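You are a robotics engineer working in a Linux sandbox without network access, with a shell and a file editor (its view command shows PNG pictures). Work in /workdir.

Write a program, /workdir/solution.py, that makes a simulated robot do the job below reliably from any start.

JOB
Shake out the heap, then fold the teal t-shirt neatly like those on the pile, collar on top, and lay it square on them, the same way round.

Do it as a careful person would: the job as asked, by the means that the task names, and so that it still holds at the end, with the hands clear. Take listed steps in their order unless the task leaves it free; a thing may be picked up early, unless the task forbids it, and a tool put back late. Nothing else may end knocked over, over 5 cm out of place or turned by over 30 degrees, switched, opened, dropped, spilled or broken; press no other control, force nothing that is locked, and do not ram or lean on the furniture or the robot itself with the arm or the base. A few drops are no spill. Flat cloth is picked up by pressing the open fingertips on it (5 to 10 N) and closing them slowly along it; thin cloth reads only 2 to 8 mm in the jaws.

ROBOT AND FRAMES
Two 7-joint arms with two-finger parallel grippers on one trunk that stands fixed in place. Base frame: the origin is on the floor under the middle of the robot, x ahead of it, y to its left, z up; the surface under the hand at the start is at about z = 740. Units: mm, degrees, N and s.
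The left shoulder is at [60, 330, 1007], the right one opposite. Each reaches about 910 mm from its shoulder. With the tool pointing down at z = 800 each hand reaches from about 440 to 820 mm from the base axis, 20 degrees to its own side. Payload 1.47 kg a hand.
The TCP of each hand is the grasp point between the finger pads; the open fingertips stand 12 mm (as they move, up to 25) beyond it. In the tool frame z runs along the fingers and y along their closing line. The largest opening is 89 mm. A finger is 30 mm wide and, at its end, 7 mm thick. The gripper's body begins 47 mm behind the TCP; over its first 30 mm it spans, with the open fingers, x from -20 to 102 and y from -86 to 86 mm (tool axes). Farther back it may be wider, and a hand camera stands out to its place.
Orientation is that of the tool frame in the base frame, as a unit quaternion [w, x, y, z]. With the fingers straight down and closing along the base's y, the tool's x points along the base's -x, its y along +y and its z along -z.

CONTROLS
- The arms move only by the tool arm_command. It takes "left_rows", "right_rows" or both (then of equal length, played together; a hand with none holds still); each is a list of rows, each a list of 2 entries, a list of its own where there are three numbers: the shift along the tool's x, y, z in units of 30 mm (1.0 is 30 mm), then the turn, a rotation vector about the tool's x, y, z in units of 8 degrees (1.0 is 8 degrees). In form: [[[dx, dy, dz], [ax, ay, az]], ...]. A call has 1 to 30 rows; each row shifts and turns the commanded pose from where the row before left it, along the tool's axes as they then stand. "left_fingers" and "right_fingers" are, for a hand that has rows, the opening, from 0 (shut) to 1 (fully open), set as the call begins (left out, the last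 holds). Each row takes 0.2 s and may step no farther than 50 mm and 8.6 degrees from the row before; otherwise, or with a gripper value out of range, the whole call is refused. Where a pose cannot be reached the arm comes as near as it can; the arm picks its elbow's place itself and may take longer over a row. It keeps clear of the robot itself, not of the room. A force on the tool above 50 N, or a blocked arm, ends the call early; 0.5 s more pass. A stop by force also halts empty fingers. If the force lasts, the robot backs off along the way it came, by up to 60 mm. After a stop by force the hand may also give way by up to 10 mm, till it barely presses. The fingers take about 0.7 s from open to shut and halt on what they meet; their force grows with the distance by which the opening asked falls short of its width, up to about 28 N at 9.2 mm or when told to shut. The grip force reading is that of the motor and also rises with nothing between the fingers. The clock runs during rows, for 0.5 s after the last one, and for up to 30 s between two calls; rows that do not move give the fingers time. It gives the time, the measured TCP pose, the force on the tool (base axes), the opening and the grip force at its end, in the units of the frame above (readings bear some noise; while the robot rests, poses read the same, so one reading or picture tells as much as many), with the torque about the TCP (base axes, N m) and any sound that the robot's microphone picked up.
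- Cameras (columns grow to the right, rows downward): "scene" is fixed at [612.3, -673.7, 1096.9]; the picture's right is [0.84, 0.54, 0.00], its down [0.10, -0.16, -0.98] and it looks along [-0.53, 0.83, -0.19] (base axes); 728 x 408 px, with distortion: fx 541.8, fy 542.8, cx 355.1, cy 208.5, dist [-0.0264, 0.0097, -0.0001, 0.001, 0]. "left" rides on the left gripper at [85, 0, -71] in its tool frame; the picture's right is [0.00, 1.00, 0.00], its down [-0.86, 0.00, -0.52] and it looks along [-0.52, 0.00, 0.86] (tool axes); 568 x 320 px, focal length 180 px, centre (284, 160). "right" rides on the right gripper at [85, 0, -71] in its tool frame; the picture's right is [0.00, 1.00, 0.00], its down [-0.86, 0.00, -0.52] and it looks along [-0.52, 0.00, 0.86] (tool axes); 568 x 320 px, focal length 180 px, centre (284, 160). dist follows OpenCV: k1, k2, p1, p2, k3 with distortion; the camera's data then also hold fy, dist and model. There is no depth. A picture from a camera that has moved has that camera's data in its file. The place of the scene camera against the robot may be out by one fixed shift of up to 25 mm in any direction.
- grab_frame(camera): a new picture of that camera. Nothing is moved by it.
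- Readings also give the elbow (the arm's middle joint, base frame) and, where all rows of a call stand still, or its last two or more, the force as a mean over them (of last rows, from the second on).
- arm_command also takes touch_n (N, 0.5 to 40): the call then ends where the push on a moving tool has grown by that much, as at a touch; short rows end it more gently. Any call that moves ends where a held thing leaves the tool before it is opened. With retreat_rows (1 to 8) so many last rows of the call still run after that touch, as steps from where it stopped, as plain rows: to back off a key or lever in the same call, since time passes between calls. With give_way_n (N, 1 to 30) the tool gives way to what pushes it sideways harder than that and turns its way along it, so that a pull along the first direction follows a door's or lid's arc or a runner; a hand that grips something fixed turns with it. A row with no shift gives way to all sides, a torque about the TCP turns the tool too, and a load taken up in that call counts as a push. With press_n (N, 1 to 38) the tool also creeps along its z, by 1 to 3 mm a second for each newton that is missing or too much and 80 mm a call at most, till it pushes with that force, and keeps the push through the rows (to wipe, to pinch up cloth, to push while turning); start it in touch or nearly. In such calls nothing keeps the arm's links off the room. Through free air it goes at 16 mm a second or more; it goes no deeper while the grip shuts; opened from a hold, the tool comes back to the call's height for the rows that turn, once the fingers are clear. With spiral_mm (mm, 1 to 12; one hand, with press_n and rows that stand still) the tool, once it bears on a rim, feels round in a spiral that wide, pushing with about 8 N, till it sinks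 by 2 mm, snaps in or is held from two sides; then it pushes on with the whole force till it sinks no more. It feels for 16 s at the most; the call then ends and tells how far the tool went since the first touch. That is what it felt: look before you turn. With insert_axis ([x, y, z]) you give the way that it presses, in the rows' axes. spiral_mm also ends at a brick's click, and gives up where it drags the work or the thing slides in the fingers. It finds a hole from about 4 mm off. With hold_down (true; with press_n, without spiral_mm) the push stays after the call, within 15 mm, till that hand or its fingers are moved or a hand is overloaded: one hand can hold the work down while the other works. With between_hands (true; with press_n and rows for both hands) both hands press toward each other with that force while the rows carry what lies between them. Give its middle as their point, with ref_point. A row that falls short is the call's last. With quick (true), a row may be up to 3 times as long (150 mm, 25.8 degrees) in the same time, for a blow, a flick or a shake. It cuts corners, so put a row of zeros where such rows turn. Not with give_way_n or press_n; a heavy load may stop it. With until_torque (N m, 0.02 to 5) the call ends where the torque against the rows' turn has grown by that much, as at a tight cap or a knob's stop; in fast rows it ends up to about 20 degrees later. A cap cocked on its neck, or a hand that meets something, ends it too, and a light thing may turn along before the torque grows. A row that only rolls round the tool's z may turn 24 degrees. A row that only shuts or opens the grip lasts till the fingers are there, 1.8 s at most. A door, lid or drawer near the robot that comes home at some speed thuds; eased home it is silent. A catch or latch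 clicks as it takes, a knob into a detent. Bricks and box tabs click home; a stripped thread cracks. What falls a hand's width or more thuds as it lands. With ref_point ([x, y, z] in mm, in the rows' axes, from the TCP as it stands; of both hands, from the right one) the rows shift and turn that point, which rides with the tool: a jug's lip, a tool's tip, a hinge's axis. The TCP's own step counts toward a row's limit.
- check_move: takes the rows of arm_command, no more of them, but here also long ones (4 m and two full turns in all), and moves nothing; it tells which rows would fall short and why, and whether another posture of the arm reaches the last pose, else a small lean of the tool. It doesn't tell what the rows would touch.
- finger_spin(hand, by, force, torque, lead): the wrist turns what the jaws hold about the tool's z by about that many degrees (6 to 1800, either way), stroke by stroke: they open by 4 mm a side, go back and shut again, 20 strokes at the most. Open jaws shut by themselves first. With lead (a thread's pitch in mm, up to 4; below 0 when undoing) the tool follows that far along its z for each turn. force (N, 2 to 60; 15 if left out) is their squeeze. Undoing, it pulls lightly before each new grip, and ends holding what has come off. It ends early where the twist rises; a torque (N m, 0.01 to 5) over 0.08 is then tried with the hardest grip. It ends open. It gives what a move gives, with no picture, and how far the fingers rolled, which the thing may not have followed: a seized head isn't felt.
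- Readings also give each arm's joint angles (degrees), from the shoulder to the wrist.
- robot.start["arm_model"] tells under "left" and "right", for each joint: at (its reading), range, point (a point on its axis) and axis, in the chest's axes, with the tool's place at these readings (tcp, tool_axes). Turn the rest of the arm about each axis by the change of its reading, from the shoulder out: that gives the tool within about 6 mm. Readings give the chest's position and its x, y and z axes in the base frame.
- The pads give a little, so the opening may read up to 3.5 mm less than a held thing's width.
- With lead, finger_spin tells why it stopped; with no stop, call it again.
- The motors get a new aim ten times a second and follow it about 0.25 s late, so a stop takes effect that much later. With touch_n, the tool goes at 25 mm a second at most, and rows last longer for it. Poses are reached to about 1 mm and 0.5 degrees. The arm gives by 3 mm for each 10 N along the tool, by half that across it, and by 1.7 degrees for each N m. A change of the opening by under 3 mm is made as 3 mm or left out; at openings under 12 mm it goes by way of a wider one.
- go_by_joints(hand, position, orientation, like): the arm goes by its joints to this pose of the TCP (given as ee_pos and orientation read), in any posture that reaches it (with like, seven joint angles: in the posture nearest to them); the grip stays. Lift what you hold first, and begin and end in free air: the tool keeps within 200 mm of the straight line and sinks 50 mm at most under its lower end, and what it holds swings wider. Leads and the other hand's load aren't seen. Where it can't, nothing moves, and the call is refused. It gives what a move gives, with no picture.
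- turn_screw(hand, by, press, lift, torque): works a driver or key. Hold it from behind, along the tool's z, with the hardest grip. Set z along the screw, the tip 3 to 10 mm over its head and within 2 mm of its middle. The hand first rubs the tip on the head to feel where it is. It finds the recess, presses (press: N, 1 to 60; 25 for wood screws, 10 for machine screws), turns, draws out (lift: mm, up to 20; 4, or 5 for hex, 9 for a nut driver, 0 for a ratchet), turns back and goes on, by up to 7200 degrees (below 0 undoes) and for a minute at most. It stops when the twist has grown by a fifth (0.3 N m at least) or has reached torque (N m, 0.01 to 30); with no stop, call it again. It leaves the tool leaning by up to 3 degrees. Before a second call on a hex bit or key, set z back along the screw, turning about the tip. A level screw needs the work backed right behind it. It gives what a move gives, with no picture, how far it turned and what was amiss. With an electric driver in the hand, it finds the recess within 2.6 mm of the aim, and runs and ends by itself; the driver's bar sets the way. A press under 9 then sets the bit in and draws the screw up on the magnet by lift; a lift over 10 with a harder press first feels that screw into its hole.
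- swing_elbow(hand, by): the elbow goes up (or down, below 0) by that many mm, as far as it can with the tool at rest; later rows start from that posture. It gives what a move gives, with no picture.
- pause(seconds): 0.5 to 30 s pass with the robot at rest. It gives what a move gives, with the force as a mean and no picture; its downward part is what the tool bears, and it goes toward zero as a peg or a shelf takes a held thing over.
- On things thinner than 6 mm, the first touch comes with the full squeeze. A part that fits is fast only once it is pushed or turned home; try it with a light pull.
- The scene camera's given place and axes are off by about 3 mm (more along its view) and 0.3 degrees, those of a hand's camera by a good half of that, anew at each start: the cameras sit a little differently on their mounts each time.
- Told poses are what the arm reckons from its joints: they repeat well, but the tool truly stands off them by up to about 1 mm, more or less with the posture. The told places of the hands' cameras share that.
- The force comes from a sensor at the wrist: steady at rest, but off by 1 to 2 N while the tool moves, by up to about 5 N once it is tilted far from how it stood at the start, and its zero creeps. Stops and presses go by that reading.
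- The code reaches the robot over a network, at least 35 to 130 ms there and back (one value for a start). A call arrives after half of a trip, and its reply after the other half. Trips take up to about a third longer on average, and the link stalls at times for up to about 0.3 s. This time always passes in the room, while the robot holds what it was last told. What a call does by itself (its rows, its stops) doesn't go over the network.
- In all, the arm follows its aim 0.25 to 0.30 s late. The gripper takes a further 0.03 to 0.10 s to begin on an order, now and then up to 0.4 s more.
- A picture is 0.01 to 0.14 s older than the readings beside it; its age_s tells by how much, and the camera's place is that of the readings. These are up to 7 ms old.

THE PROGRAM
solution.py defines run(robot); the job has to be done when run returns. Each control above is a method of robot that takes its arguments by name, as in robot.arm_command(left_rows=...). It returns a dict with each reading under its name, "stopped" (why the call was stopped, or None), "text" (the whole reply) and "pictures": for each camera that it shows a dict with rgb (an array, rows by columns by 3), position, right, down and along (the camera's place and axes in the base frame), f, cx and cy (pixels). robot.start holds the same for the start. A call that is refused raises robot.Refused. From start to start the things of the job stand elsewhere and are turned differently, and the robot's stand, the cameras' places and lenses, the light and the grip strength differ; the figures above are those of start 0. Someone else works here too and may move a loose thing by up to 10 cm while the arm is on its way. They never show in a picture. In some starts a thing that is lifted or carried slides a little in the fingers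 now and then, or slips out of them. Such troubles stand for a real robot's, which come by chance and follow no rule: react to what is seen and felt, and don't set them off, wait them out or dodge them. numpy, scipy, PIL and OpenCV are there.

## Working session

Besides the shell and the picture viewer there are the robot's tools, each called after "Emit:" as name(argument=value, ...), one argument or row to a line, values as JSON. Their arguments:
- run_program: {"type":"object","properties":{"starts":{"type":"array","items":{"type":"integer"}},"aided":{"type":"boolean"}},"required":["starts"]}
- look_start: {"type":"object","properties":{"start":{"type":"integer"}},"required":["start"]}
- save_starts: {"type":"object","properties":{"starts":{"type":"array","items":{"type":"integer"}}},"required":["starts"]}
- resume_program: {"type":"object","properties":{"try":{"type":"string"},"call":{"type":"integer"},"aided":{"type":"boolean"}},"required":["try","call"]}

Start 0 reads:
t: 0.0
left_ee_pos: [385.6, 68.7, 1113.1]
left_orientation: [0.0, -0.001, 1.0, 0.0]
left_contact_force: [0.0, 0.0, 0.0]
left_wrist_torque: [0.0, 0.0, 0.0]
left_opening: 88.8
left_finger_force: 0.1
left_joint angles: [33.2, -11.2, 4.8, 104.8, 0.9, 86.3, -142.0]
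left_elbow: [52.9, 328.9, 1304.9]
right_ee_pos: [377.2, -268.4, 1125.3]
right_orientation: [0.001, 0.0, 1.0, -0.001]
right_contact_force: [0.0, 0.0, 0.0]
right_wrist_torque: [0.0, 0.0, 0.0]
right_opening: 88.8
right_finger_force: 0.0
right_joint angles: [73.9, -42.6, -38.3, 116.1, -25.2, 98.8, -140.4]
right_elbow: [44.7, -500.2, 1250.9]
chest position: [-0.0, 0.1, 1006.9]
chest axes: [[1.0, 0.0004, 0.0], [-0.0004, 1.0, 0.0], [0.0, 0.0, 1.0]]
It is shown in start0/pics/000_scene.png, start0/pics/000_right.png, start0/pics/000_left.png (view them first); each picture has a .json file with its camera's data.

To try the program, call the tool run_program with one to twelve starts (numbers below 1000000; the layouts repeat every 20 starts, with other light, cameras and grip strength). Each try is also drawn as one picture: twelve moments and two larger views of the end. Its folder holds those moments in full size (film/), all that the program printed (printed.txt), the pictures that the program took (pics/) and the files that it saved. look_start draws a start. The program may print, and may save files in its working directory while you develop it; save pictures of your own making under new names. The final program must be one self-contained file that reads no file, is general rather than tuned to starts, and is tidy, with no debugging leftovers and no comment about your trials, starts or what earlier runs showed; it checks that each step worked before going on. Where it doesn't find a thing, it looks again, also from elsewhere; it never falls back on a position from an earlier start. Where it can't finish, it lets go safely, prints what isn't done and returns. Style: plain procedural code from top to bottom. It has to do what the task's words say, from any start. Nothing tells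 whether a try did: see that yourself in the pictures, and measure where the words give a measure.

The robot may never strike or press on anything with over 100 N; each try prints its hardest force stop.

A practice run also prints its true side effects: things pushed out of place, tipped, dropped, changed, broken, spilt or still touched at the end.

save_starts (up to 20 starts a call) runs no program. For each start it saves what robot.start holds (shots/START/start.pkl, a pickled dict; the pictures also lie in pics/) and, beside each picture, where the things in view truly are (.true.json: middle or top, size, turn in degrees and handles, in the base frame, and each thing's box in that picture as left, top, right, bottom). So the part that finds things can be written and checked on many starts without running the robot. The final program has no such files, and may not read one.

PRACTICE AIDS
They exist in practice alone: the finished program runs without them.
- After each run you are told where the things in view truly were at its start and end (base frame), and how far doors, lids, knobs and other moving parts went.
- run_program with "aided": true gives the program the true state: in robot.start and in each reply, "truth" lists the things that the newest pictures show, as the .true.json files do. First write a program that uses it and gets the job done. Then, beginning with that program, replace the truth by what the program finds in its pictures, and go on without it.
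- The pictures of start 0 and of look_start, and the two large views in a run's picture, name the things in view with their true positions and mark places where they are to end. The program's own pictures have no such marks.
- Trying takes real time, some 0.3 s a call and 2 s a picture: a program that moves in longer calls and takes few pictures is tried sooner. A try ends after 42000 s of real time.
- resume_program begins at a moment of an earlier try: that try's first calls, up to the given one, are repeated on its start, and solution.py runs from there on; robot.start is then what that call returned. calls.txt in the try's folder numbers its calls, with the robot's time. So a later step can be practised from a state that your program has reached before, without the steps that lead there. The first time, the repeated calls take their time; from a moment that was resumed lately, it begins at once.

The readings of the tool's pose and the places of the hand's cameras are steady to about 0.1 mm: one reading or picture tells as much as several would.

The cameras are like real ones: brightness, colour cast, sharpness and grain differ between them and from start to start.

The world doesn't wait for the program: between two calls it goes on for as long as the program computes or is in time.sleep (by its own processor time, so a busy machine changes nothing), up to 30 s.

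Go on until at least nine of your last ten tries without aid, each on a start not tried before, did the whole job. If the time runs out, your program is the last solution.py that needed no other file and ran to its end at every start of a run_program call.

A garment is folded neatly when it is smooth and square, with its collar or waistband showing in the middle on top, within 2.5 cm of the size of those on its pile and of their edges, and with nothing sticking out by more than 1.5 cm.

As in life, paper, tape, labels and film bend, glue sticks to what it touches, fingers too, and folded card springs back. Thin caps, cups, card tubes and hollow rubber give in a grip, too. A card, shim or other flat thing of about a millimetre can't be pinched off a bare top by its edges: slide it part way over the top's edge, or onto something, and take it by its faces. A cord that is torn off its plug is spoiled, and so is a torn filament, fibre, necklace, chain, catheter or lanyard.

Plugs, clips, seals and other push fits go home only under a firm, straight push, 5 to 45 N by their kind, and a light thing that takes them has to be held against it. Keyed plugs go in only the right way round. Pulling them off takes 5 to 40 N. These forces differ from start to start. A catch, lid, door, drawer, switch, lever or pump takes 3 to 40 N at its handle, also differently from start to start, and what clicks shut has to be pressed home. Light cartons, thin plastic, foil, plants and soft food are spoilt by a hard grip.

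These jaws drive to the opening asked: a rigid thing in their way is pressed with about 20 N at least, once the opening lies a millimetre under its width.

```bash
cd /workdir; ls -laR . | head -50; cat start0/pics/*.json; nproc; free -g; python3 -V; pip list 2>/dev/null
```

```text
.:
total 16
drwxr-xr-x  4 agent agent 4096 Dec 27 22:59 .
drwxr-xr-x 22 root  root  4096 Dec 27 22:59 ..
drwxr-xr-x  2 agent agent 4096 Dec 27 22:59 pics
drwxr-xr-x  3 agent agent 4096 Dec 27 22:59 start0

./pics:
total 8
drwxr-xr-x 2 agent agent 4096 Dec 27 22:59 .
drwxr-xr-x 4 agent agent 4096 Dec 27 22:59 ..

./start0:
total 12
drwxr-xr-x 3 agent agent 4096 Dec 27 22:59 .
drwxr-xr-x 4 agent agent 4096 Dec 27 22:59 ..
drwxr-xr-x 2 agent agent 4096 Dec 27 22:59 pics

./start0/pics:
total 796
drwxr-xr-x 2 agent agent   4096 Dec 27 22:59 .
drwxr-xr-x 3 agent agent   4096 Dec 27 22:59 ..
-rw-r--r-- 1 agent agent    193 Jan  1  1970 000_left.json
-rw-r--r-- 1 agent agent 259615 Jan  1  1970 000_left.png
-rw-r--r-- 1 agent agent    196 Jan  1  1970 000_right.json
-rw-r--r-- 1 agent agent 191586 Jan  1  1970 000_right.png
-rw-r--r-- 1 agent agent    273 Jan  1  1970 000_scene.json
-rw-r--r-- 1 agent agent 337289 Jan  1  1970 000_scene.png
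{"position": [301.5, 67.8, 1183.1], "right": [-0.0015, 1.0, -0.0006], "down": [0.8565, 0.0016, 0.5161], "along": [0.5161, 0.0002, -0.8565], "f": 180.2, "cx": 284.0, "cy": 160.0, "age_s": 0.112}{"position": [292.7, -269.5, 1196.8], "right": [-0.0008, 1.0, -0.0021], "down": [0.8562, 0.0017, 0.5168], "along": [0.5168, -0.0014, -0.8562], "f": 180.2, "cx": 284.0, "cy": 160.0, "age_s": 0.125}{"position": [612.3, -673.7, 1096.9], "right": [0.8436, 0.5369, 0.0], "down": [0.1009, -0.1586, -0.9822], "along": [-0.5273, 0.8286, -0.188], "f": 541.8, "cx": 355.1, "cy": 208.5, "fy": 542.8, "dist": [-0.0264, 0.0097, -0.0001, 0.001, 0], "model": "radial", "age_s": 0.119}2
               total        used        free      shared  buff/cache   available
Mem:               3           0           3           0           0           3
Swap:              0           0           0
Python 3.13.15
```

View /workdir/start0/pics/000_scene.png

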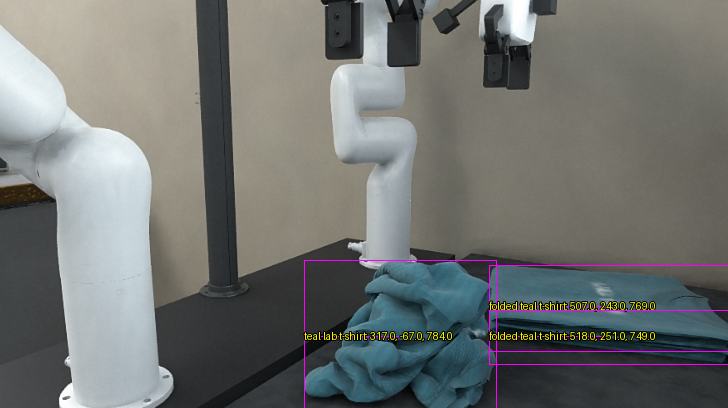

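View /workdir/start0/pics/000_right.png

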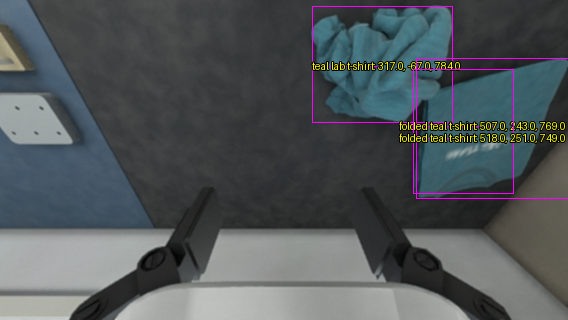

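View /workdir/start0/pics/000_left.png

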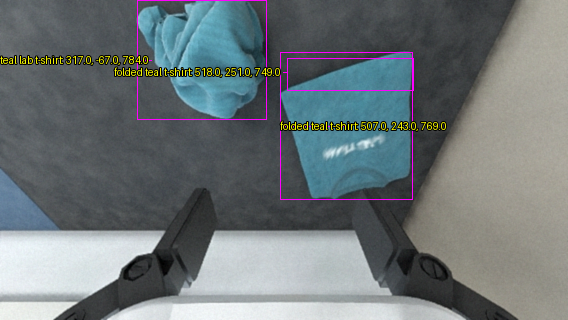

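Emit:
save_starts(
  starts=[0,1,2,3,4,5,6,7,8,9,10,11,12,13,14,15,16,17,18,19],
)

```text
shots/0: start.pkl, pics/000_scene.true.json, pics/000_right.true.json, pics/000_left.true.json
shots/1: start.pkl, pics/000_scene.true.json, pics/000_right.true.json, pics/000_left.true.json
shots/2: start.pkl, pics/000_scene.true.json, pics/000_right.true.json, pics/000_left.true.json
shots/3: start.pkl, pics/000_scene.true.json, pics/000_right.true.json, pics/000_left.true.json
shots/4: start.pkl, pics/000_scene.true.json, pics/000_right.true.json, pics/000_left.true.json
shots/5: start.pkl, pics/000_scene.true.json, pics/000_right.true.json, pics/000_left.true.json
shots/6: start.pkl, pics/000_scene.true.json, pics/000_right.true.json, pics/000_left.true.json
shots/7: start.pkl, pics/000_scene.true.json, pics/000_right.true.json, pics/000_left.true.json
shots/8: start.pkl, pics/000_scene.true.json, pics/000_right.true.json, pics/000_left.true.json
shots/9: start.pkl, pics/000_scene.true.json, pics/000_right.true.json, pics/000_left.true.json
shots/10: start.pkl, pics/000_scene.true.json, pics/000_right.true.json, pics/000_left.true.json
shots/11: start.pkl, pics/000_scene.true.json, pics/000_right.true.json, pics/000_left.true.json
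shots/12: start.pkl, pics/000_scene.true.json, pics/000_right.true.json, pics/000_left.true.json
shots/13: start.pkl, pics/000_scene.true.json, pics/000_right.true.json, pics/000_left.true.json
shots/14: start.pkl, pics/000_scene.true.json, pics/000_right.true.json, pics/000_left.true.json
shots/15: start.pkl, pics/000_scene.true.json, pics/000_right.true.json, pics/000_left.true.json
shots/16: start.pkl, pics/000_scene.true.json, pics/000_right.true.json, pics/000_left.true.json
shots/17: start.pkl, pics/000_scene.true.json, pics/000_right.true.json, pics/000_left.true.json
shots/18: start.pkl, pics/000_scene.true.json, pics/000_right.true.json, pics/000_left.true.json
shots/19: start.pkl, pics/000_scene.true.json, pics/000_right.true.json, pics/000_left.true.json
```

Emit:
look_start(
  start=1,
)

```text
t: 0.0
left_ee_pos: [461.7, 29.6, 995.1]
left_orientation: [0.0, 0.0, 1.0, 0.0]
left_contact_force: [0.0, 0.0, 0.0]
left_wrist_torque: [0.0, 0.0, 0.0]
left_opening: 88.8
left_finger_force: 0.1
left_joint angles: [38.7, 5.1, -2.0, 106.2, 0.2, 68.7, -143.3]
left_elbow: [122.1, 282.0, 1293.8]
right_ee_pos: [461.2, -421.4, 1090.2]
right_orientation: [0.0, 0.0, 1.0, -0.001]
right_contact_force: [0.0, 0.0, 0.0]
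right_wrist_torque: [0.0, 0.0, 0.0]
right_opening: 88.8
right_finger_force: 0.1
right_joint angles: [-65.3, -19.1, 43.6, 110.0, 13.0, 84.1, 155.3]
right_elbow: [68.1, -260.0, 1296.1]
chest position: [0.1, -0.0, 1006.9]
chest axes: [[1.0, 0.0004, 0.0], [-0.0004, 1.0, 0.0], [0.0, 0.0, 1.0]]
pictures: runs/002_start1/pics/000_scene.png, runs/002_start1/pics/000_right.png, runs/002_start1/pics/000_left.png
```

```bash
cd /workdir; cat shots/0/pics/*.true.json; echo; python3 -c "
import pickle
d=pickle.load(open('shots/0/start.pkl','rb'))
for k,v in d.items():
    if k=='pictures':
        for c,p in v.items(): print(c,{a:(b if a!='rgb' else b.shape) for a,b in p.items()})
    else: print(k,repr(v))
"; python3 -c "
import numpy,scipy,cv2,PIL;print(numpy.__version__,scipy.__version__,cv2.__version__,PIL.__version__)
import importlib
for m in ['matplotlib','numba','torch','sklearn','skimage','mujoco']:
    try: importlib.import_module(m); print(m,'yes')
    except Exception as e: print(m,'no')
"; which gcc g++ cc clang
```

```text
{"time_s": 0.0, "things": [{"name": "teal lab t-shirt", "centre": [317.0, -67.0, 784.0], "corners": [[226.0, 4.0, 743.0], [251.0, -213.0, 747.0], [426.0, -139.0, 750.0], [380.0, 8.0, 801.0]], "top_z": 884.0, "own_corners": [[223.0, -75.0, 744.0], [327.0, -49.0, 742.0], [237.0, -193.0, 752.0], [248.0, -8.0, 741.0]], "lies_open": 0.12, "neck": [426.0, -99.0, 745.0], "box": [137, 0, 266, 119]}, {"name": "folded teal t-shirt", "centre": [507.0, 243.0, 769.0], "size": [286.0, 372.0, 20.0], "yaw": -72.0, "tilt": 0, "foot_top_z": [760.0, 779.0], "box": [280, 52, 412, 199]}, {"name": "folded teal t-shirt", "centre": [518.0, 251.0, 749.0], "size": [286.0, 372.0, 20.0], "yaw": -75.0, "tilt": 0, "foot_top_z": [736.0, 762.0], "box": [287, 58, 413, 90]}]}{"time_s":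 0.0, "things": [{"name": "teal lab t-shirt", "centre": [317.0, -67.0, 784.0], "corners": [[226.0, 4.0, 743.0], [251.0, -213.0, 747.0], [426.0, -139.0, 750.0], [380.0, 8.0, 801.0]], "top_z": 884.0, "own_corners": [[223.0, -75.0, 744.0], [327.0, -49.0, 742.0], [237.0, -193.0, 752.0], [248.0, -8.0, 741.0]], "lies_open": 0.12, "neck": [426.0, -99.0, 745.0], "box": [312, 6, 452, 122]}, {"name": "folded teal t-shirt", "centre": [507.0, 243.0, 769.0], "size": [286.0, 372.0, 20.0], "yaw": -72.0, "tilt": 0, "foot_top_z": [760.0, 779.0], "box": [416, 58, 568, 198]}, {"name": "folded teal t-shirt", "centre": [518.0, 251.0, 749.0], "size": [286.0, 372.0, 20.0], "yaw": -75.0, "tilt": 0, "foot_top_z": [736.0, 762.0], "box": [413, 69, 513, 193]}]}{"time_s": 0.0, "things": [{"name": "teal lab t-shirt", "centre": [317.0, -67.0, 784.0], "corners": [[226.0, 4.0, 743.0], [251.0, -213.0, 747.0], [426.0, -139.0, 750.0], [380.0, 8.0, 801.0]], "top_z": 884.0, "own_corners": [[223.0, -75.0, 744.0], [327.0, -49.0, 742.0], [237.0, -193.0, 752.0], [248.0, -8.0, 741.0]], "lies_open": 0.12, "neck": [426.0, -99.0, 745.0], "box": [304, 260, 496, 416]}, {"name": "folded teal t-shirt", "centre": [507.0, 243.0, 769.0], "size": [286.0, 372.0, 20.0], "yaw": -72.0, "tilt": 0, "foot_top_z": [760.0, 779.0], "box": [489, 265, 731, 351]}, {"name": "folded teal t-shirt", "centre": [518.0, 251.0, 749.0], "size": [286.0, 372.0, 20.0], "yaw": -75.0, "tilt": 0, "foot_top_z": [736.0, 762.0], "box": [489, 310, 731, 364]}]}
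stopped None
text 't: 0.0\nleft_ee_pos: [385.6, 68.7, 1113.1]\nleft_orientation: [0.0, -0.001, 1.0, 0.0]\nleft_contact_force: [0.0, 0.0, 0.0]\nleft_wrist_torque: [0.0, 0.0, 0.0]\nleft_opening: 88.8\nleft_finger_force: 0.1\nleft_joint angles: [33.2, -11.2, 4.8, 104.8, 0.9, 86.3, -142.0]\nleft_elbow: [52.9, 328.9, 1304.9]\nright_ee_pos: [377.2, -268.4, 1125.3]\nright_orientation: [0.001, 0.0, 1.0, -0.001]\nright_contact_force: [0.0, 0.0, 0.0]\nright_wrist_torque: [0.0, 0.0, 0.0]\nright_opening: 88.8\nright_finger_force: 0.0\nright_joint angles: [73.9, -42.6, -38.3, 116.1, -25.2, 98.8, -140.4]\nright_elbow: [44.7, -500.2, 1250.9]\nchest position: [-0.0, 0.1, 1006.9]\nchest axes: [[1.0, 0.0004, 0.0], [-0.0004, 1.0, 0.0], [0.0, 0.0, 1.0]]'
t 0.0
left_ee_pos [385.6, 68.7, 1113.1]
left_orientation [0.0, -0.001, 1.0, 0.0]
left_contact_force [0.0, 0.0, 0.0]
left_wrist_torque [0.0, 0.0, 0.0]
left_opening 88.8
left_finger_force 0.1
left_joint angles [33.2, -11.2, 4.8, 104.8, 0.9, 86.3, -142.0]
left_elbow [52.9, 328.9, 1304.9]
right_ee_pos [377.2, -268.4, 1125.3]
right_orientation [0.001, 0.0, 1.0, -0.001]
right_contact_force [0.0, 0.0, 0.0]
right_wrist_torque [0.0, 0.0, 0.0]
right_opening 88.8
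right_finger_force 0.0
right_joint angles [73.9, -42.6, -38.3, 116.1, -25.2, 98.8, -140.4]
right_elbow [44.7, -500.2, 1250.9]
chest position [-0.0, 0.1, 1006.9]
chest axes [[1.0, 0.0004, 0.0], [-0.0004, 1.0, 0.0], [0.0, 0.0, 1.0]]
scene {'position': array([ 612.3, -673.7, 1096.9]), 'right': array([0.8436, 0.5369, 0.    ]), 'down': array([ 0.1009, -0.1586, -0.9822]), 'along': array([-0.5273,  0.8286, -0.188 ]), 'f': 541.8, 'cx': 355.1, 'cy': 208.5, 'fy': 542.8, 'dist': array([-0.0264,  0.0097, -0.0001,  0.001 ,  0.    ]), 'model': 'radial', 'age_s': 0.119, 'rgb': (408, 728, 3)}
right {'position': array([ 292.7, -269.5, 1196.8]), 'right': array([-8.0e-04,  1.0e+00, -2.1e-03]), 'down': array([0.8562, 0.0017, 0.5168]), 'along': array([ 0.5168, -0.0014, -0.8562]), 'f': 180.2, 'cx': 284.0, 'cy': 160.0, 'age_s': 0.125, 'rgb': (320, 568, 3)}
left {'position': array([ 301.5,   67.8, 1183.1]), 'right': array([-1.5e-03,  1.0e+00, -6.0e-04]), 'down': array([0.8565, 0.0016, 0.5161]), 'along': array([ 5.161e-01,  2.000e-04, -8.565e-01]), 'f': 180.2, 'cx': 284.0, 'cy': 160.0, 'age_s': 0.112, 'rgb': (320, 568, 3)}
arm_model {'left': {'at': [33.24, -11.19, 4.83, 104.83, 0.93, 86.33, -142.03], 'range': [[-175.0, 175.0], [-116.0, 118.0], [-175.0, 175.0], [-3.0, 181.0], [-175.0, 175.0], [-95.0, 178.0], [-175.0, 175.0]], 'point': [[60.0, 330.0, 0.0], [60.0, 330.0, 0.0], [12.4, 361.2, 287.4], [52.9, 329.3, 297.6], [325.7, 115.2, 352.9], [325.7, 115.2, 352.9], [385.7, 68.5, 255.9]], 'axis': [[0.0, 0.0, -1.0], [0.5482, 0.8364, 0.0], [0.1623, -0.1064, -0.981], [0.6153, 0.7881, 0.0163], [-0.7872, 0.6133, 0.0642], [0.6146, 0.7889, 0.0002], [0.0, -0.0003, 1.0]], 'slides': [False, False, False, False, False, False, False], 'tcp': [385.6, 68.6, 106.1], 'tool_axes': [[-1.0, -0.0008, 0.0], [-0.0008, 1.0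, 0.0003], [0.0, 0.0003, -1.0]]}, 'right': {'at': [73.94, -42.6, -38.32, 116.14, -25.24, 98.8, -140.37], 'range': [[-175.0, 175.0], [-116.0, 118.0], [-175.0, 175.0], [-3.0, 181.0], [-175.0, 175.0], [-95.0, 178.0], [-175.0, 175.0]], 'point': [[60.0, -330.0, 0.0], [60.0, -330.0, 0.0], [5.1, -520.6, 215.7], [44.8, -500.5, 243.5], [318.2, -316.6, 365.1], [318.2, -316.6, 365.1], [376.8, -268.3, 268.1]], 'axis': [[0.0, 0.0, 1.0], [-0.961, 0.2767, 0.0], [-0.1873, -0.6505, 0.7361], [-0.6276, 0.6557, 0.4198], [0.7609, 0.6307, 0.1525], [-0.6379, 0.7701, -0.0019], [0.0009, -0.0017, -1.0]], 'slides': [False, False, False, False, False, False, False], 'tcp': [376.9, -268.6, 118.3], 'tool_axes': [[-1.0, -0.0001, -0.0009], [-0.0001, 1.0, -0.0017], [0.0009, -0.0017, -1.0]]}}
2.3.5 1.16.1 4.12.0 12.3.0
matplotlib no
numba no
torch no
sklearn no
skimage no
mujoco yeswhich: no gcc in (/usr/local/sbin:/usr/local/bin:/usr/sbin:/usr/bin:/sbin:/bin)
which: no g++ in (/usr/local/sbin:/usr/local/bin:/usr/sbin:/usr/bin:/sbin:/bin)
which: no cc in (/usr/local/sbin:/usr/local/bin:/usr/sbin:/usr/bin:/sbin:/bin)
which: no clang in (/usr/local/sbin:/usr/local/bin:/usr/sbin:/usr/bin:/sbin:/bin)
```

```bash
cd /workdir; mkdir -p dev v; cat > dev/mont.py <<'E'
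import pickle,numpy as np,cv2,json
for g in range(4):
    rows=[]
    for s in range(g*5,g*5+5):
        d=pickle.load(open(f'shots/{s}/start.pkl','rb'))
        ims=[cv2.resize(np.asarray(d['pictures'][c]['rgb']),(568,320)) for c in ['scene','right','left']]
        r=np.hstack(ims).copy()
        cv2.putText(r,str(s),(5,25),0,0.9,(255,255,0),2)
        rows.append(r)
    cv2.imwrite(f'v/starts{g}.png',np.vstack(rows)[:,:,::-1])
for s in range(20):
    seen={}
    for c in ['scene','right','left']:
        t=json.load(open(f'shots/{s}/pics/000_{c}.true.json'))
        t=t if isinstance(t,list) else t.get('things',t)
        for o in t:
            o=dict(o);o.pop('box',None)
            seen[json.dumps(o)]=1
    print(s)
    for k in seen: print('   ',k)
E
python3 dev/mont.py
```

```text
0
    {"name": "teal lab t-shirt", "centre": [317.0, -67.0, 784.0], "corners": [[226.0, 4.0, 743.0], [251.0, -213.0, 747.0], [426.0, -139.0, 750.0], [380.0, 8.0, 801.0]], "top_z": 884.0, "own_corners": [[223.0, -75.0, 744.0], [327.0, -49.0, 742.0], [237.0, -193.0, 752.0], [248.0, -8.0, 741.0]], "lies_open": 0.12, "neck": [426.0, -99.0, 745.0]}
    {"name": "folded teal t-shirt", "centre": [507.0, 243.0, 769.0], "size": [286.0, 372.0, 20.0], "yaw": -72.0, "tilt": 0, "foot_top_z": [760.0, 779.0]}
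    {"name": "folded teal t-shirt", "centre": [518.0, 251.0, 749.0], "size": [286.0, 372.0, 20.0], "yaw": -75.0, "tilt": 0, "foot_top_z": [736.0, 762.0]}
1
    {"name": "teal lab t-shirt", "centre": [334.0, -112.0, 784.0], "corners": [[224.0, -41.0, 750.0], [270.0, -188.0, 802.0], [424.0, -183.0, 743.0], [399.0, 33.0, 747.0]], "top_z": 884.0, "own_corners": [[427.0, -104.0, 744.0], [323.0, -131.0, 742.0], [414.0, 13.0, 752.0], [402.0, -172.0, 741.0]], "lies_open": 0.12, "neck": [224.0, -81.0, 745.0]}
    {"name": "folded teal t-shirt", "centre": [486.0, 238.0, 769.0], "size": [286.0, 372.0, 20.0], "yaw": -90.0, "tilt": 0, "foot_top_z": [760.0, 779.0]}
    {"name": "folded teal t-shirt", "centre": [503.0, 241.0, 749.0], "size": [286.0, 372.0, 20.0], "yaw": -93.0, "tilt": 0, "foot_top_z": [736.0, 762.0]}
2
    {"name": "teal lab t-shirt", "centre": [334.0, -112.0, 784.0], "corners": [[224.0, -41.0, 750.0], [270.0, -188.0, 802.0], [424.0, -183.0, 743.0], [399.0, 33.0, 747.0]], "top_z": 884.0, "own_corners": [[427.0, -104.0, 744.0], [323.0, -131.0, 742.0], [414.0, 13.0, 752.0], [402.0, -172.0, 741.0]], "lies_open": 0.12, "neck": [224.0, -81.0, 745.0]}
    {"name": "folded teal t-shirt", "centre": [527.0, 200.0, 769.0], "size": [286.0, 372.0, 20.0], "yaw": -82.0, "tilt": 0, "foot_top_z": [760.0, 779.0]}
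    {"name": "folded teal t-shirt", "centre": [541.0, 214.0, 749.0], "size": [286.0, 372.0, 20.0], "yaw": -85.0, "tilt": 0, "foot_top_z": [736.0, 762.0]}
3
    {"name": "teal lab t-shirt", "centre": [317.0, -67.0, 784.0], "corners": [[226.0, 4.0, 743.0], [251.0, -213.0, 747.0], [426.0, -139.0, 750.0], [380.0, 8.0, 801.0]], "top_z": 884.0, "own_corners": [[223.0, -75.0, 744.0], [327.0, -49.0, 742.0], [237.0, -193.0, 752.0], [248.0, -8.0, 741.0]], "lies_open": 0.12, "neck": [426.0, -99.0, 745.0]}
    {"name": "folded teal t-shirt", "centre": [489.0, 261.0, 769.0], "size": [286.0, 372.0, 20.0], "yaw": -74.0, "tilt": 0, "foot_top_z": [760.0, 779.0]}
    {"name": "folded teal t-shirt", "centre": [501.0, 271.0, 749.0], "size": [286.0, 372.0, 20.0], "yaw": -77.0, "tilt": 0, "foot_top_z": [736.0, 762.0]}
4
    {"name": "teal lab t-shirt", "centre": [333.0, -112.0, 784.0], "corners": [[224.0, -41.0, 750.0], [270.0, -188.0, 802.0], [424.0, -183.0, 743.0], [399.0, 33.0, 747.0]], "top_z": 884.0, "own_corners": [[427.0, -104.0, 744.0], [323.0, -131.0, 742.0], [414.0, 13.0, 752.0], [402.0, -172.0, 741.0]], "lies_open": 0.12, "neck": [224.0, -81.0, 745.0]}
    {"name": "folded teal t-shirt", "centre": [553.0, 220.0, 769.0], "size": [286.0, 372.0, 20.0], "yaw": -87.0, "tilt": 0, "foot_top_z": [760.0, 779.0]}
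    {"name": "folded teal t-shirt", "centre": [568.0, 227.0, 749.0], "size": [286.0, 372.0, 20.0], "yaw": -90.0, "tilt": 0, "foot_top_z": [736.0, 762.0]}
5
    {"name": "teal lab t-shirt", "centre": [334.0, -112.0, 784.0], "corners": [[224.0, -41.0, 750.0], [270.0, -188.0, 802.0], [424.0, -183.0, 743.0], [399.0, 33.0, 747.0]], "top_z": 884.0, "own_corners": [[427.0, -104.0, 744.0], [323.0, -131.0, 742.0], [414.0, 13.0, 752.0], [402.0, -172.0, 741.0]], "lies_open": 0.12, "neck": [224.0, -81.0, 745.0]}
    {"name": "folded teal t-shirt", "centre": [535.0, 242.0, 769.0], "size": [286.0, 372.0, 20.0], "yaw": -105.0, "tilt": 0, "foot_top_z": [760.0, 779.0]}
    {"name": "folded teal t-shirt", "centre": [550.0, 248.0, 749.0], "size": [286.0, 372.0, 20.0], "yaw": -108.0, "tilt": 0, "foot_top_z": [736.0, 762.0]}
6
    {"name": "teal lab t-shirt", "centre": [333.0, -112.0, 784.0], "corners": [[224.0, -41.0, 750.0], [270.0, -188.0, 802.0], [424.0, -183.0, 743.0], [399.0, 33.0, 747.0]], "top_z": 884.0, "own_corners": [[427.0, -104.0, 744.0], [323.0, -131.0, 742.0], [414.0, 13.0, 752.0], [402.0, -172.0, 741.0]], "lies_open": 0.12, "neck": [224.0, -81.0, 745.0]}
    {"name": "folded teal t-shirt", "centre": [509.0, 212.0, 769.0], "size": [286.0, 372.0, 20.0], "yaw": -100.0, "tilt": 0, "foot_top_z": [760.0, 779.0]}
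    {"name": "folded teal t-shirt", "centre": [524.0, 213.0, 749.0], "size": [286.0, 372.0, 20.0], "yaw": -102.0, "tilt": 0, "foot_top_z": [736.0, 762.0]}
7
    {"name": "teal lab t-shirt", "centre": [334.0, -112.0, 784.0], "corners": [[224.0, -41.0, 750.0], [270.0, -188.0, 802.0], [424.0, -183.0, 743.0], [399.0, 33.0, 747.0]], "top_z": 884.0, "own_corners": [[427.0, -104.0, 744.0], [323.0, -131.0, 742.0], [414.0, 13.0, 752.0], [402.0, -172.0, 741.0]], "lies_open": 0.12, "neck": [224.0, -81.0, 745.0]}
    {"name": "folded teal t-shirt", "centre": [535.0, 224.0, 769.0], "size": [286.0, 372.0, 20.0], "yaw": -82.0, "tilt": 0, "foot_top_z": [760.0, 779.0]}
8
    {"name": "teal lab t-shirt", "centre": [317.0, -67.0, 784.0], "corners": [[226.0, 4.0, 743.0], [251.0, -213.0, 747.0], [426.0, -139.0, 750.0], [380.0, 8.0, 801.0]], "top_z": 884.0, "own_corners": [[223.0, -75.0, 744.0], [327.0, -49.0, 742.0], [237.0, -193.0, 752.0], [248.0, -8.0, 741.0]], "lies_open": 0.12, "neck": [426.0, -99.0, 745.0]}
    {"name": "folded teal t-shirt", "centre": [474.0, 264.0, 769.0], "size": [286.0, 372.0, 20.0], "yaw": -76.0, "tilt": 0, "foot_top_z": [760.0, 779.0]}
    {"name": "folded teal t-shirt", "centre": [487.0, 276.0, 749.0], "size": [286.0, 372.0, 20.0], "yaw": -79.0, "tilt": 0, "foot_top_z": [736.0, 762.0]}
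9
    {"name": "teal lab t-shirt", "centre": [334.0, -112.0, 784.0], "corners": [[224.0, -41.0, 750.0], [270.0, -188.0, 802.0], [424.0, -183.0, 743.0], [399.0, 33.0, 747.0]], "top_z": 884.0, "own_corners": [[427.0, -104.0, 744.0], [323.0, -131.0, 742.0], [414.0, 13.0, 752.0], [402.0, -172.0, 741.0]], "lies_open": 0.12, "neck": [224.0, -81.0, 745.0]}
    {"name": "folded teal t-shirt", "centre": [429.0, 264.0, 769.0], "size": [286.0, 372.0, 20.0], "yaw": -101.0, "tilt": 0, "foot_top_z": [760.0, 779.0]}
    {"name": "folded teal t-shirt", "centre": [444.0, 267.0, 749.0], "size": [286.0, 372.0, 20.0], "yaw": -104.0, "tilt": 0, "foot_top_z": [736.0, 762.0]}
10
    {"name": "teal lab t-shirt", "centre": [333.0, -112.0, 784.0], "corners": [[224.0, -41.0, 750.0], [270.0, -188.0, 802.0], [424.0, -183.0, 743.0], [399.0, 33.0, 747.0]], "top_z": 884.0, "own_corners": [[427.0, -104.0, 744.0], [323.0, -131.0, 742.0], [414.0, 13.0, 752.0], [402.0, -172.0, 741.0]], "lies_open": 0.12, "neck": [224.0, -81.0, 745.0]}
    {"name": "folded teal t-shirt", "centre": [552.0, 215.0, 769.0], "size": [286.0, 372.0, 20.0], "yaw": -80.0, "tilt": 0, "foot_top_z": [760.0, 779.0]}
    {"name": "folded teal t-shirt", "centre": [566.0, 230.0, 749.0], "size": [286.0, 372.0, 20.0], "yaw": -83.0, "tilt": 0, "foot_top_z": [736.0, 762.0]}
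11
    {"name": "teal lab t-shirt", "centre": [334.0, -112.0, 784.0], "corners": [[224.0, -41.0, 750.0], [270.0, -188.0, 802.0], [424.0, -183.0, 743.0], [399.0, 33.0, 747.0]], "top_z": 884.0, "own_corners": [[427.0, -104.0, 744.0], [323.0, -131.0, 742.0], [414.0, 13.0, 752.0], [402.0, -172.0, 741.0]], "lies_open": 0.12, "neck": [224.0, -81.0, 745.0]}
    {"name": "folded teal t-shirt", "centre": [546.0, 251.0, 769.0], "size": [286.0, 372.0, 20.0], "yaw": -85.0, "tilt": 0, "foot_top_z": [760.0, 779.0]}
    {"name": "folded teal t-shirt", "centre": [561.0, 262.0, 749.0], "size": [286.0, 372.0, 20.0], "yaw": -88.0, "tilt": 0, "foot_top_z": [736.0, 762.0]}
12
    {"name": "teal lab t-shirt", "centre": [334.0, -112.0, 784.0], "corners": [[224.0, -41.0, 750.0], [270.0, -188.0, 802.0], [424.0, -183.0, 743.0], [399.0, 33.0, 747.0]], "top_z": 884.0, "own_corners": [[427.0, -104.0, 744.0], [323.0, -131.0, 742.0], [414.0, 13.0, 752.0], [402.0, -172.0, 741.0]], "lies_open": 0.12, "neck": [224.0, -81.0, 745.0]}
    {"name": "folded teal t-shirt", "centre": [482.0, 281.0, 769.0], "size": [286.0, 372.0, 20.0], "yaw": -87.0, "tilt": 0, "foot_top_z": [760.0, 779.0]}
    {"name": "folded teal t-shirt", "centre": [498.0, 288.0, 749.0], "size": [286.0, 372.0, 20.0], "yaw": -90.0, "tilt": 0, "foot_top_z": [736.0, 762.0]}
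13
    {"name": "teal lab t-shirt", "centre": [317.0, -67.0, 784.0], "corners": [[226.0, 4.0, 743.0], [251.0, -213.0, 747.0], [426.0, -139.0, 750.0], [380.0, 8.0, 801.0]], "top_z": 884.0, "own_corners": [[223.0, -75.0, 744.0], [327.0, -49.0, 742.0], [237.0, -193.0, 752.0], [248.0, -8.0, 741.0]], "lies_open": 0.12, "neck": [426.0, -99.0, 745.0]}
    {"name": "folded teal t-shirt", "centre": [433.0, 231.0, 769.0], "size": [286.0, 372.0, 20.0], "yaw": -103.0, "tilt": 0, "foot_top_z": [760.0, 779.0]}
    {"name": "folded teal t-shirt", "centre": [448.0, 235.0, 749.0], "size": [286.0, 372.0, 20.0], "yaw": -106.0, "tilt": 0, "foot_top_z": [736.0, 762.0]}
14
    {"name": "teal lab t-shirt", "centre": [333.0, -112.0, 784.0], "corners": [[224.0, -41.0, 750.0], [270.0, -188.0, 802.0], [424.0, -183.0, 743.0], [399.0, 33.0, 747.0]], "top_z": 884.0, "own_corners": [[427.0, -104.0, 744.0], [323.0, -131.0, 742.0], [414.0, 13.0, 752.0], [402.0, -172.0, 741.0]], "lies_open": 0.12, "neck": [224.0, -81.0, 745.0]}
    {"name": "folded teal t-shirt", "centre": [525.0, 243.0, 769.0], "size": [286.0, 372.0, 20.0], "yaw": -92.0, "tilt": 0, "foot_top_z": [760.0, 779.0]}
    {"name": "folded teal t-shirt", "centre": [542.0, 243.0, 749.0], "size": [286.0, 372.0, 20.0], "yaw": -95.0, "tilt": 0, "foot_top_z": [736.0, 762.0]}
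15
    {"name": "teal lab t-shirt", "centre": [317.0, -67.0, 784.0], "corners": [[226.0, 4.0, 743.0], [251.0, -213.0, 747.0], [426.0, -139.0, 750.0], [380.0, 8.0, 801.0]], "top_z": 884.0, "own_corners": [[223.0, -75.0, 744.0], [327.0, -49.0, 742.0], [237.0, -193.0, 752.0], [248.0, -8.0, 741.0]], "lies_open": 0.12, "neck": [426.0, -99.0, 745.0]}
    {"name": "folded teal t-shirt", "centre": [521.0, 278.0, 769.0], "size": [286.0, 372.0, 20.0], "yaw": -88.0, "tilt": 0, "foot_top_z": [760.0, 779.0]}
    {"name": "folded teal t-shirt", "centre": [538.0, 284.0, 749.0], "size": [286.0, 372.0, 20.0], "yaw": -91.0, "tilt": 0, "foot_top_z": [736.0, 762.0]}
16
    {"name": "teal lab t-shirt", "centre": [334.0, -112.0, 784.0], "corners": [[224.0, -41.0, 750.0], [270.0, -188.0, 802.0], [424.0, -183.0, 743.0], [399.0, 33.0, 747.0]], "top_z": 884.0, "own_corners": [[427.0, -104.0, 744.0], [323.0, -131.0, 742.0], [414.0, 13.0, 752.0], [402.0, -172.0, 741.0]], "lies_open": 0.12, "neck": [224.0, -81.0, 745.0]}
    {"name": "folded teal t-shirt", "centre": [522.0, 274.0, 769.0], "size": [286.0, 372.0, 20.0], "yaw": -89.0, "tilt": 0, "foot_top_z": [760.0, 779.0]}
    {"name": "folded teal t-shirt", "centre": [539.0, 279.0, 749.0], "size": [286.0, 372.0, 20.0], "yaw": -92.0, "tilt": 0, "foot_top_z": [736.0, 762.0]}
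17
    {"name": "teal lab t-shirt", "centre": [334.0, -112.0, 784.0], "corners": [[224.0, -41.0, 750.0], [270.0, -188.0, 802.0], [424.0, -183.0, 743.0], [399.0, 33.0, 747.0]], "top_z": 884.0, "own_corners": [[427.0, -104.0, 744.0], [323.0, -131.0, 742.0], [414.0, 13.0, 752.0], [402.0, -172.0, 741.0]], "lies_open": 0.12, "neck": [224.0, -81.0, 745.0]}
    {"name": "folded teal t-shirt", "centre": [494.0, 275.0, 769.0], "size": [286.0, 372.0, 20.0], "yaw": -79.0, "tilt": 0, "foot_top_z": [760.0, 779.0]}
    {"name": "folded teal t-shirt", "centre": [508.0, 290.0, 749.0], "size": [286.0, 372.0, 20.0], "yaw": -82.0, "tilt": 0, "foot_top_z": [736.0, 762.0]}
18
    {"name": "teal lab t-shirt", "centre": [334.0, -112.0, 784.0], "corners": [[224.0, -41.0, 750.0], [270.0, -188.0, 802.0], [424.0, -183.0, 743.0], [399.0, 33.0, 747.0]], "top_z": 884.0, "own_corners": [[427.0, -104.0, 744.0], [323.0, -131.0, 742.0], [414.0, 13.0, 752.0], [402.0, -172.0, 741.0]], "lies_open": 0.12, "neck": [224.0, -81.0, 745.0]}
    {"name": "folded teal t-shirt", "centre": [449.0, 273.0, 769.0], "size": [286.0, 372.0, 20.0], "yaw": -82.0, "tilt": 0, "foot_top_z": [760.0, 779.0]}
    {"name": "folded teal t-shirt", "centre": [463.0, 287.0, 749.0], "size": [286.0, 372.0, 20.0], "yaw": -85.0, "tilt": 0, "foot_top_z": [736.0, 762.0]}
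19
    {"name": "teal lab t-shirt", "centre": [334.0, -112.0, 784.0], "corners": [[224.0, -41.0, 750.0], [270.0, -188.0, 802.0], [424.0, -183.0, 743.0], [399.0, 33.0, 747.0]], "top_z": 884.0, "own_corners": [[427.0, -104.0, 744.0], [323.0, -131.0, 742.0], [414.0, 13.0, 752.0], [402.0, -172.0, 741.0]], "lies_open": 0.12, "neck": [224.0, -81.0, 745.0]}
    {"name": "folded teal t-shirt", "centre": [460.0, 250.0, 769.0], "size": [286.0, 372.0, 20.0], "yaw": -73.0, "tilt": 0, "foot_top_z": [760.0, 779.0]}
    {"name": "folded teal t-shirt", "centre": [471.0, 258.0, 749.0], "size": [286.0, 372.0, 20.0], "yaw": -76.0, "tilt": 0, "foot_top_z": [736.0, 762.0]}
```

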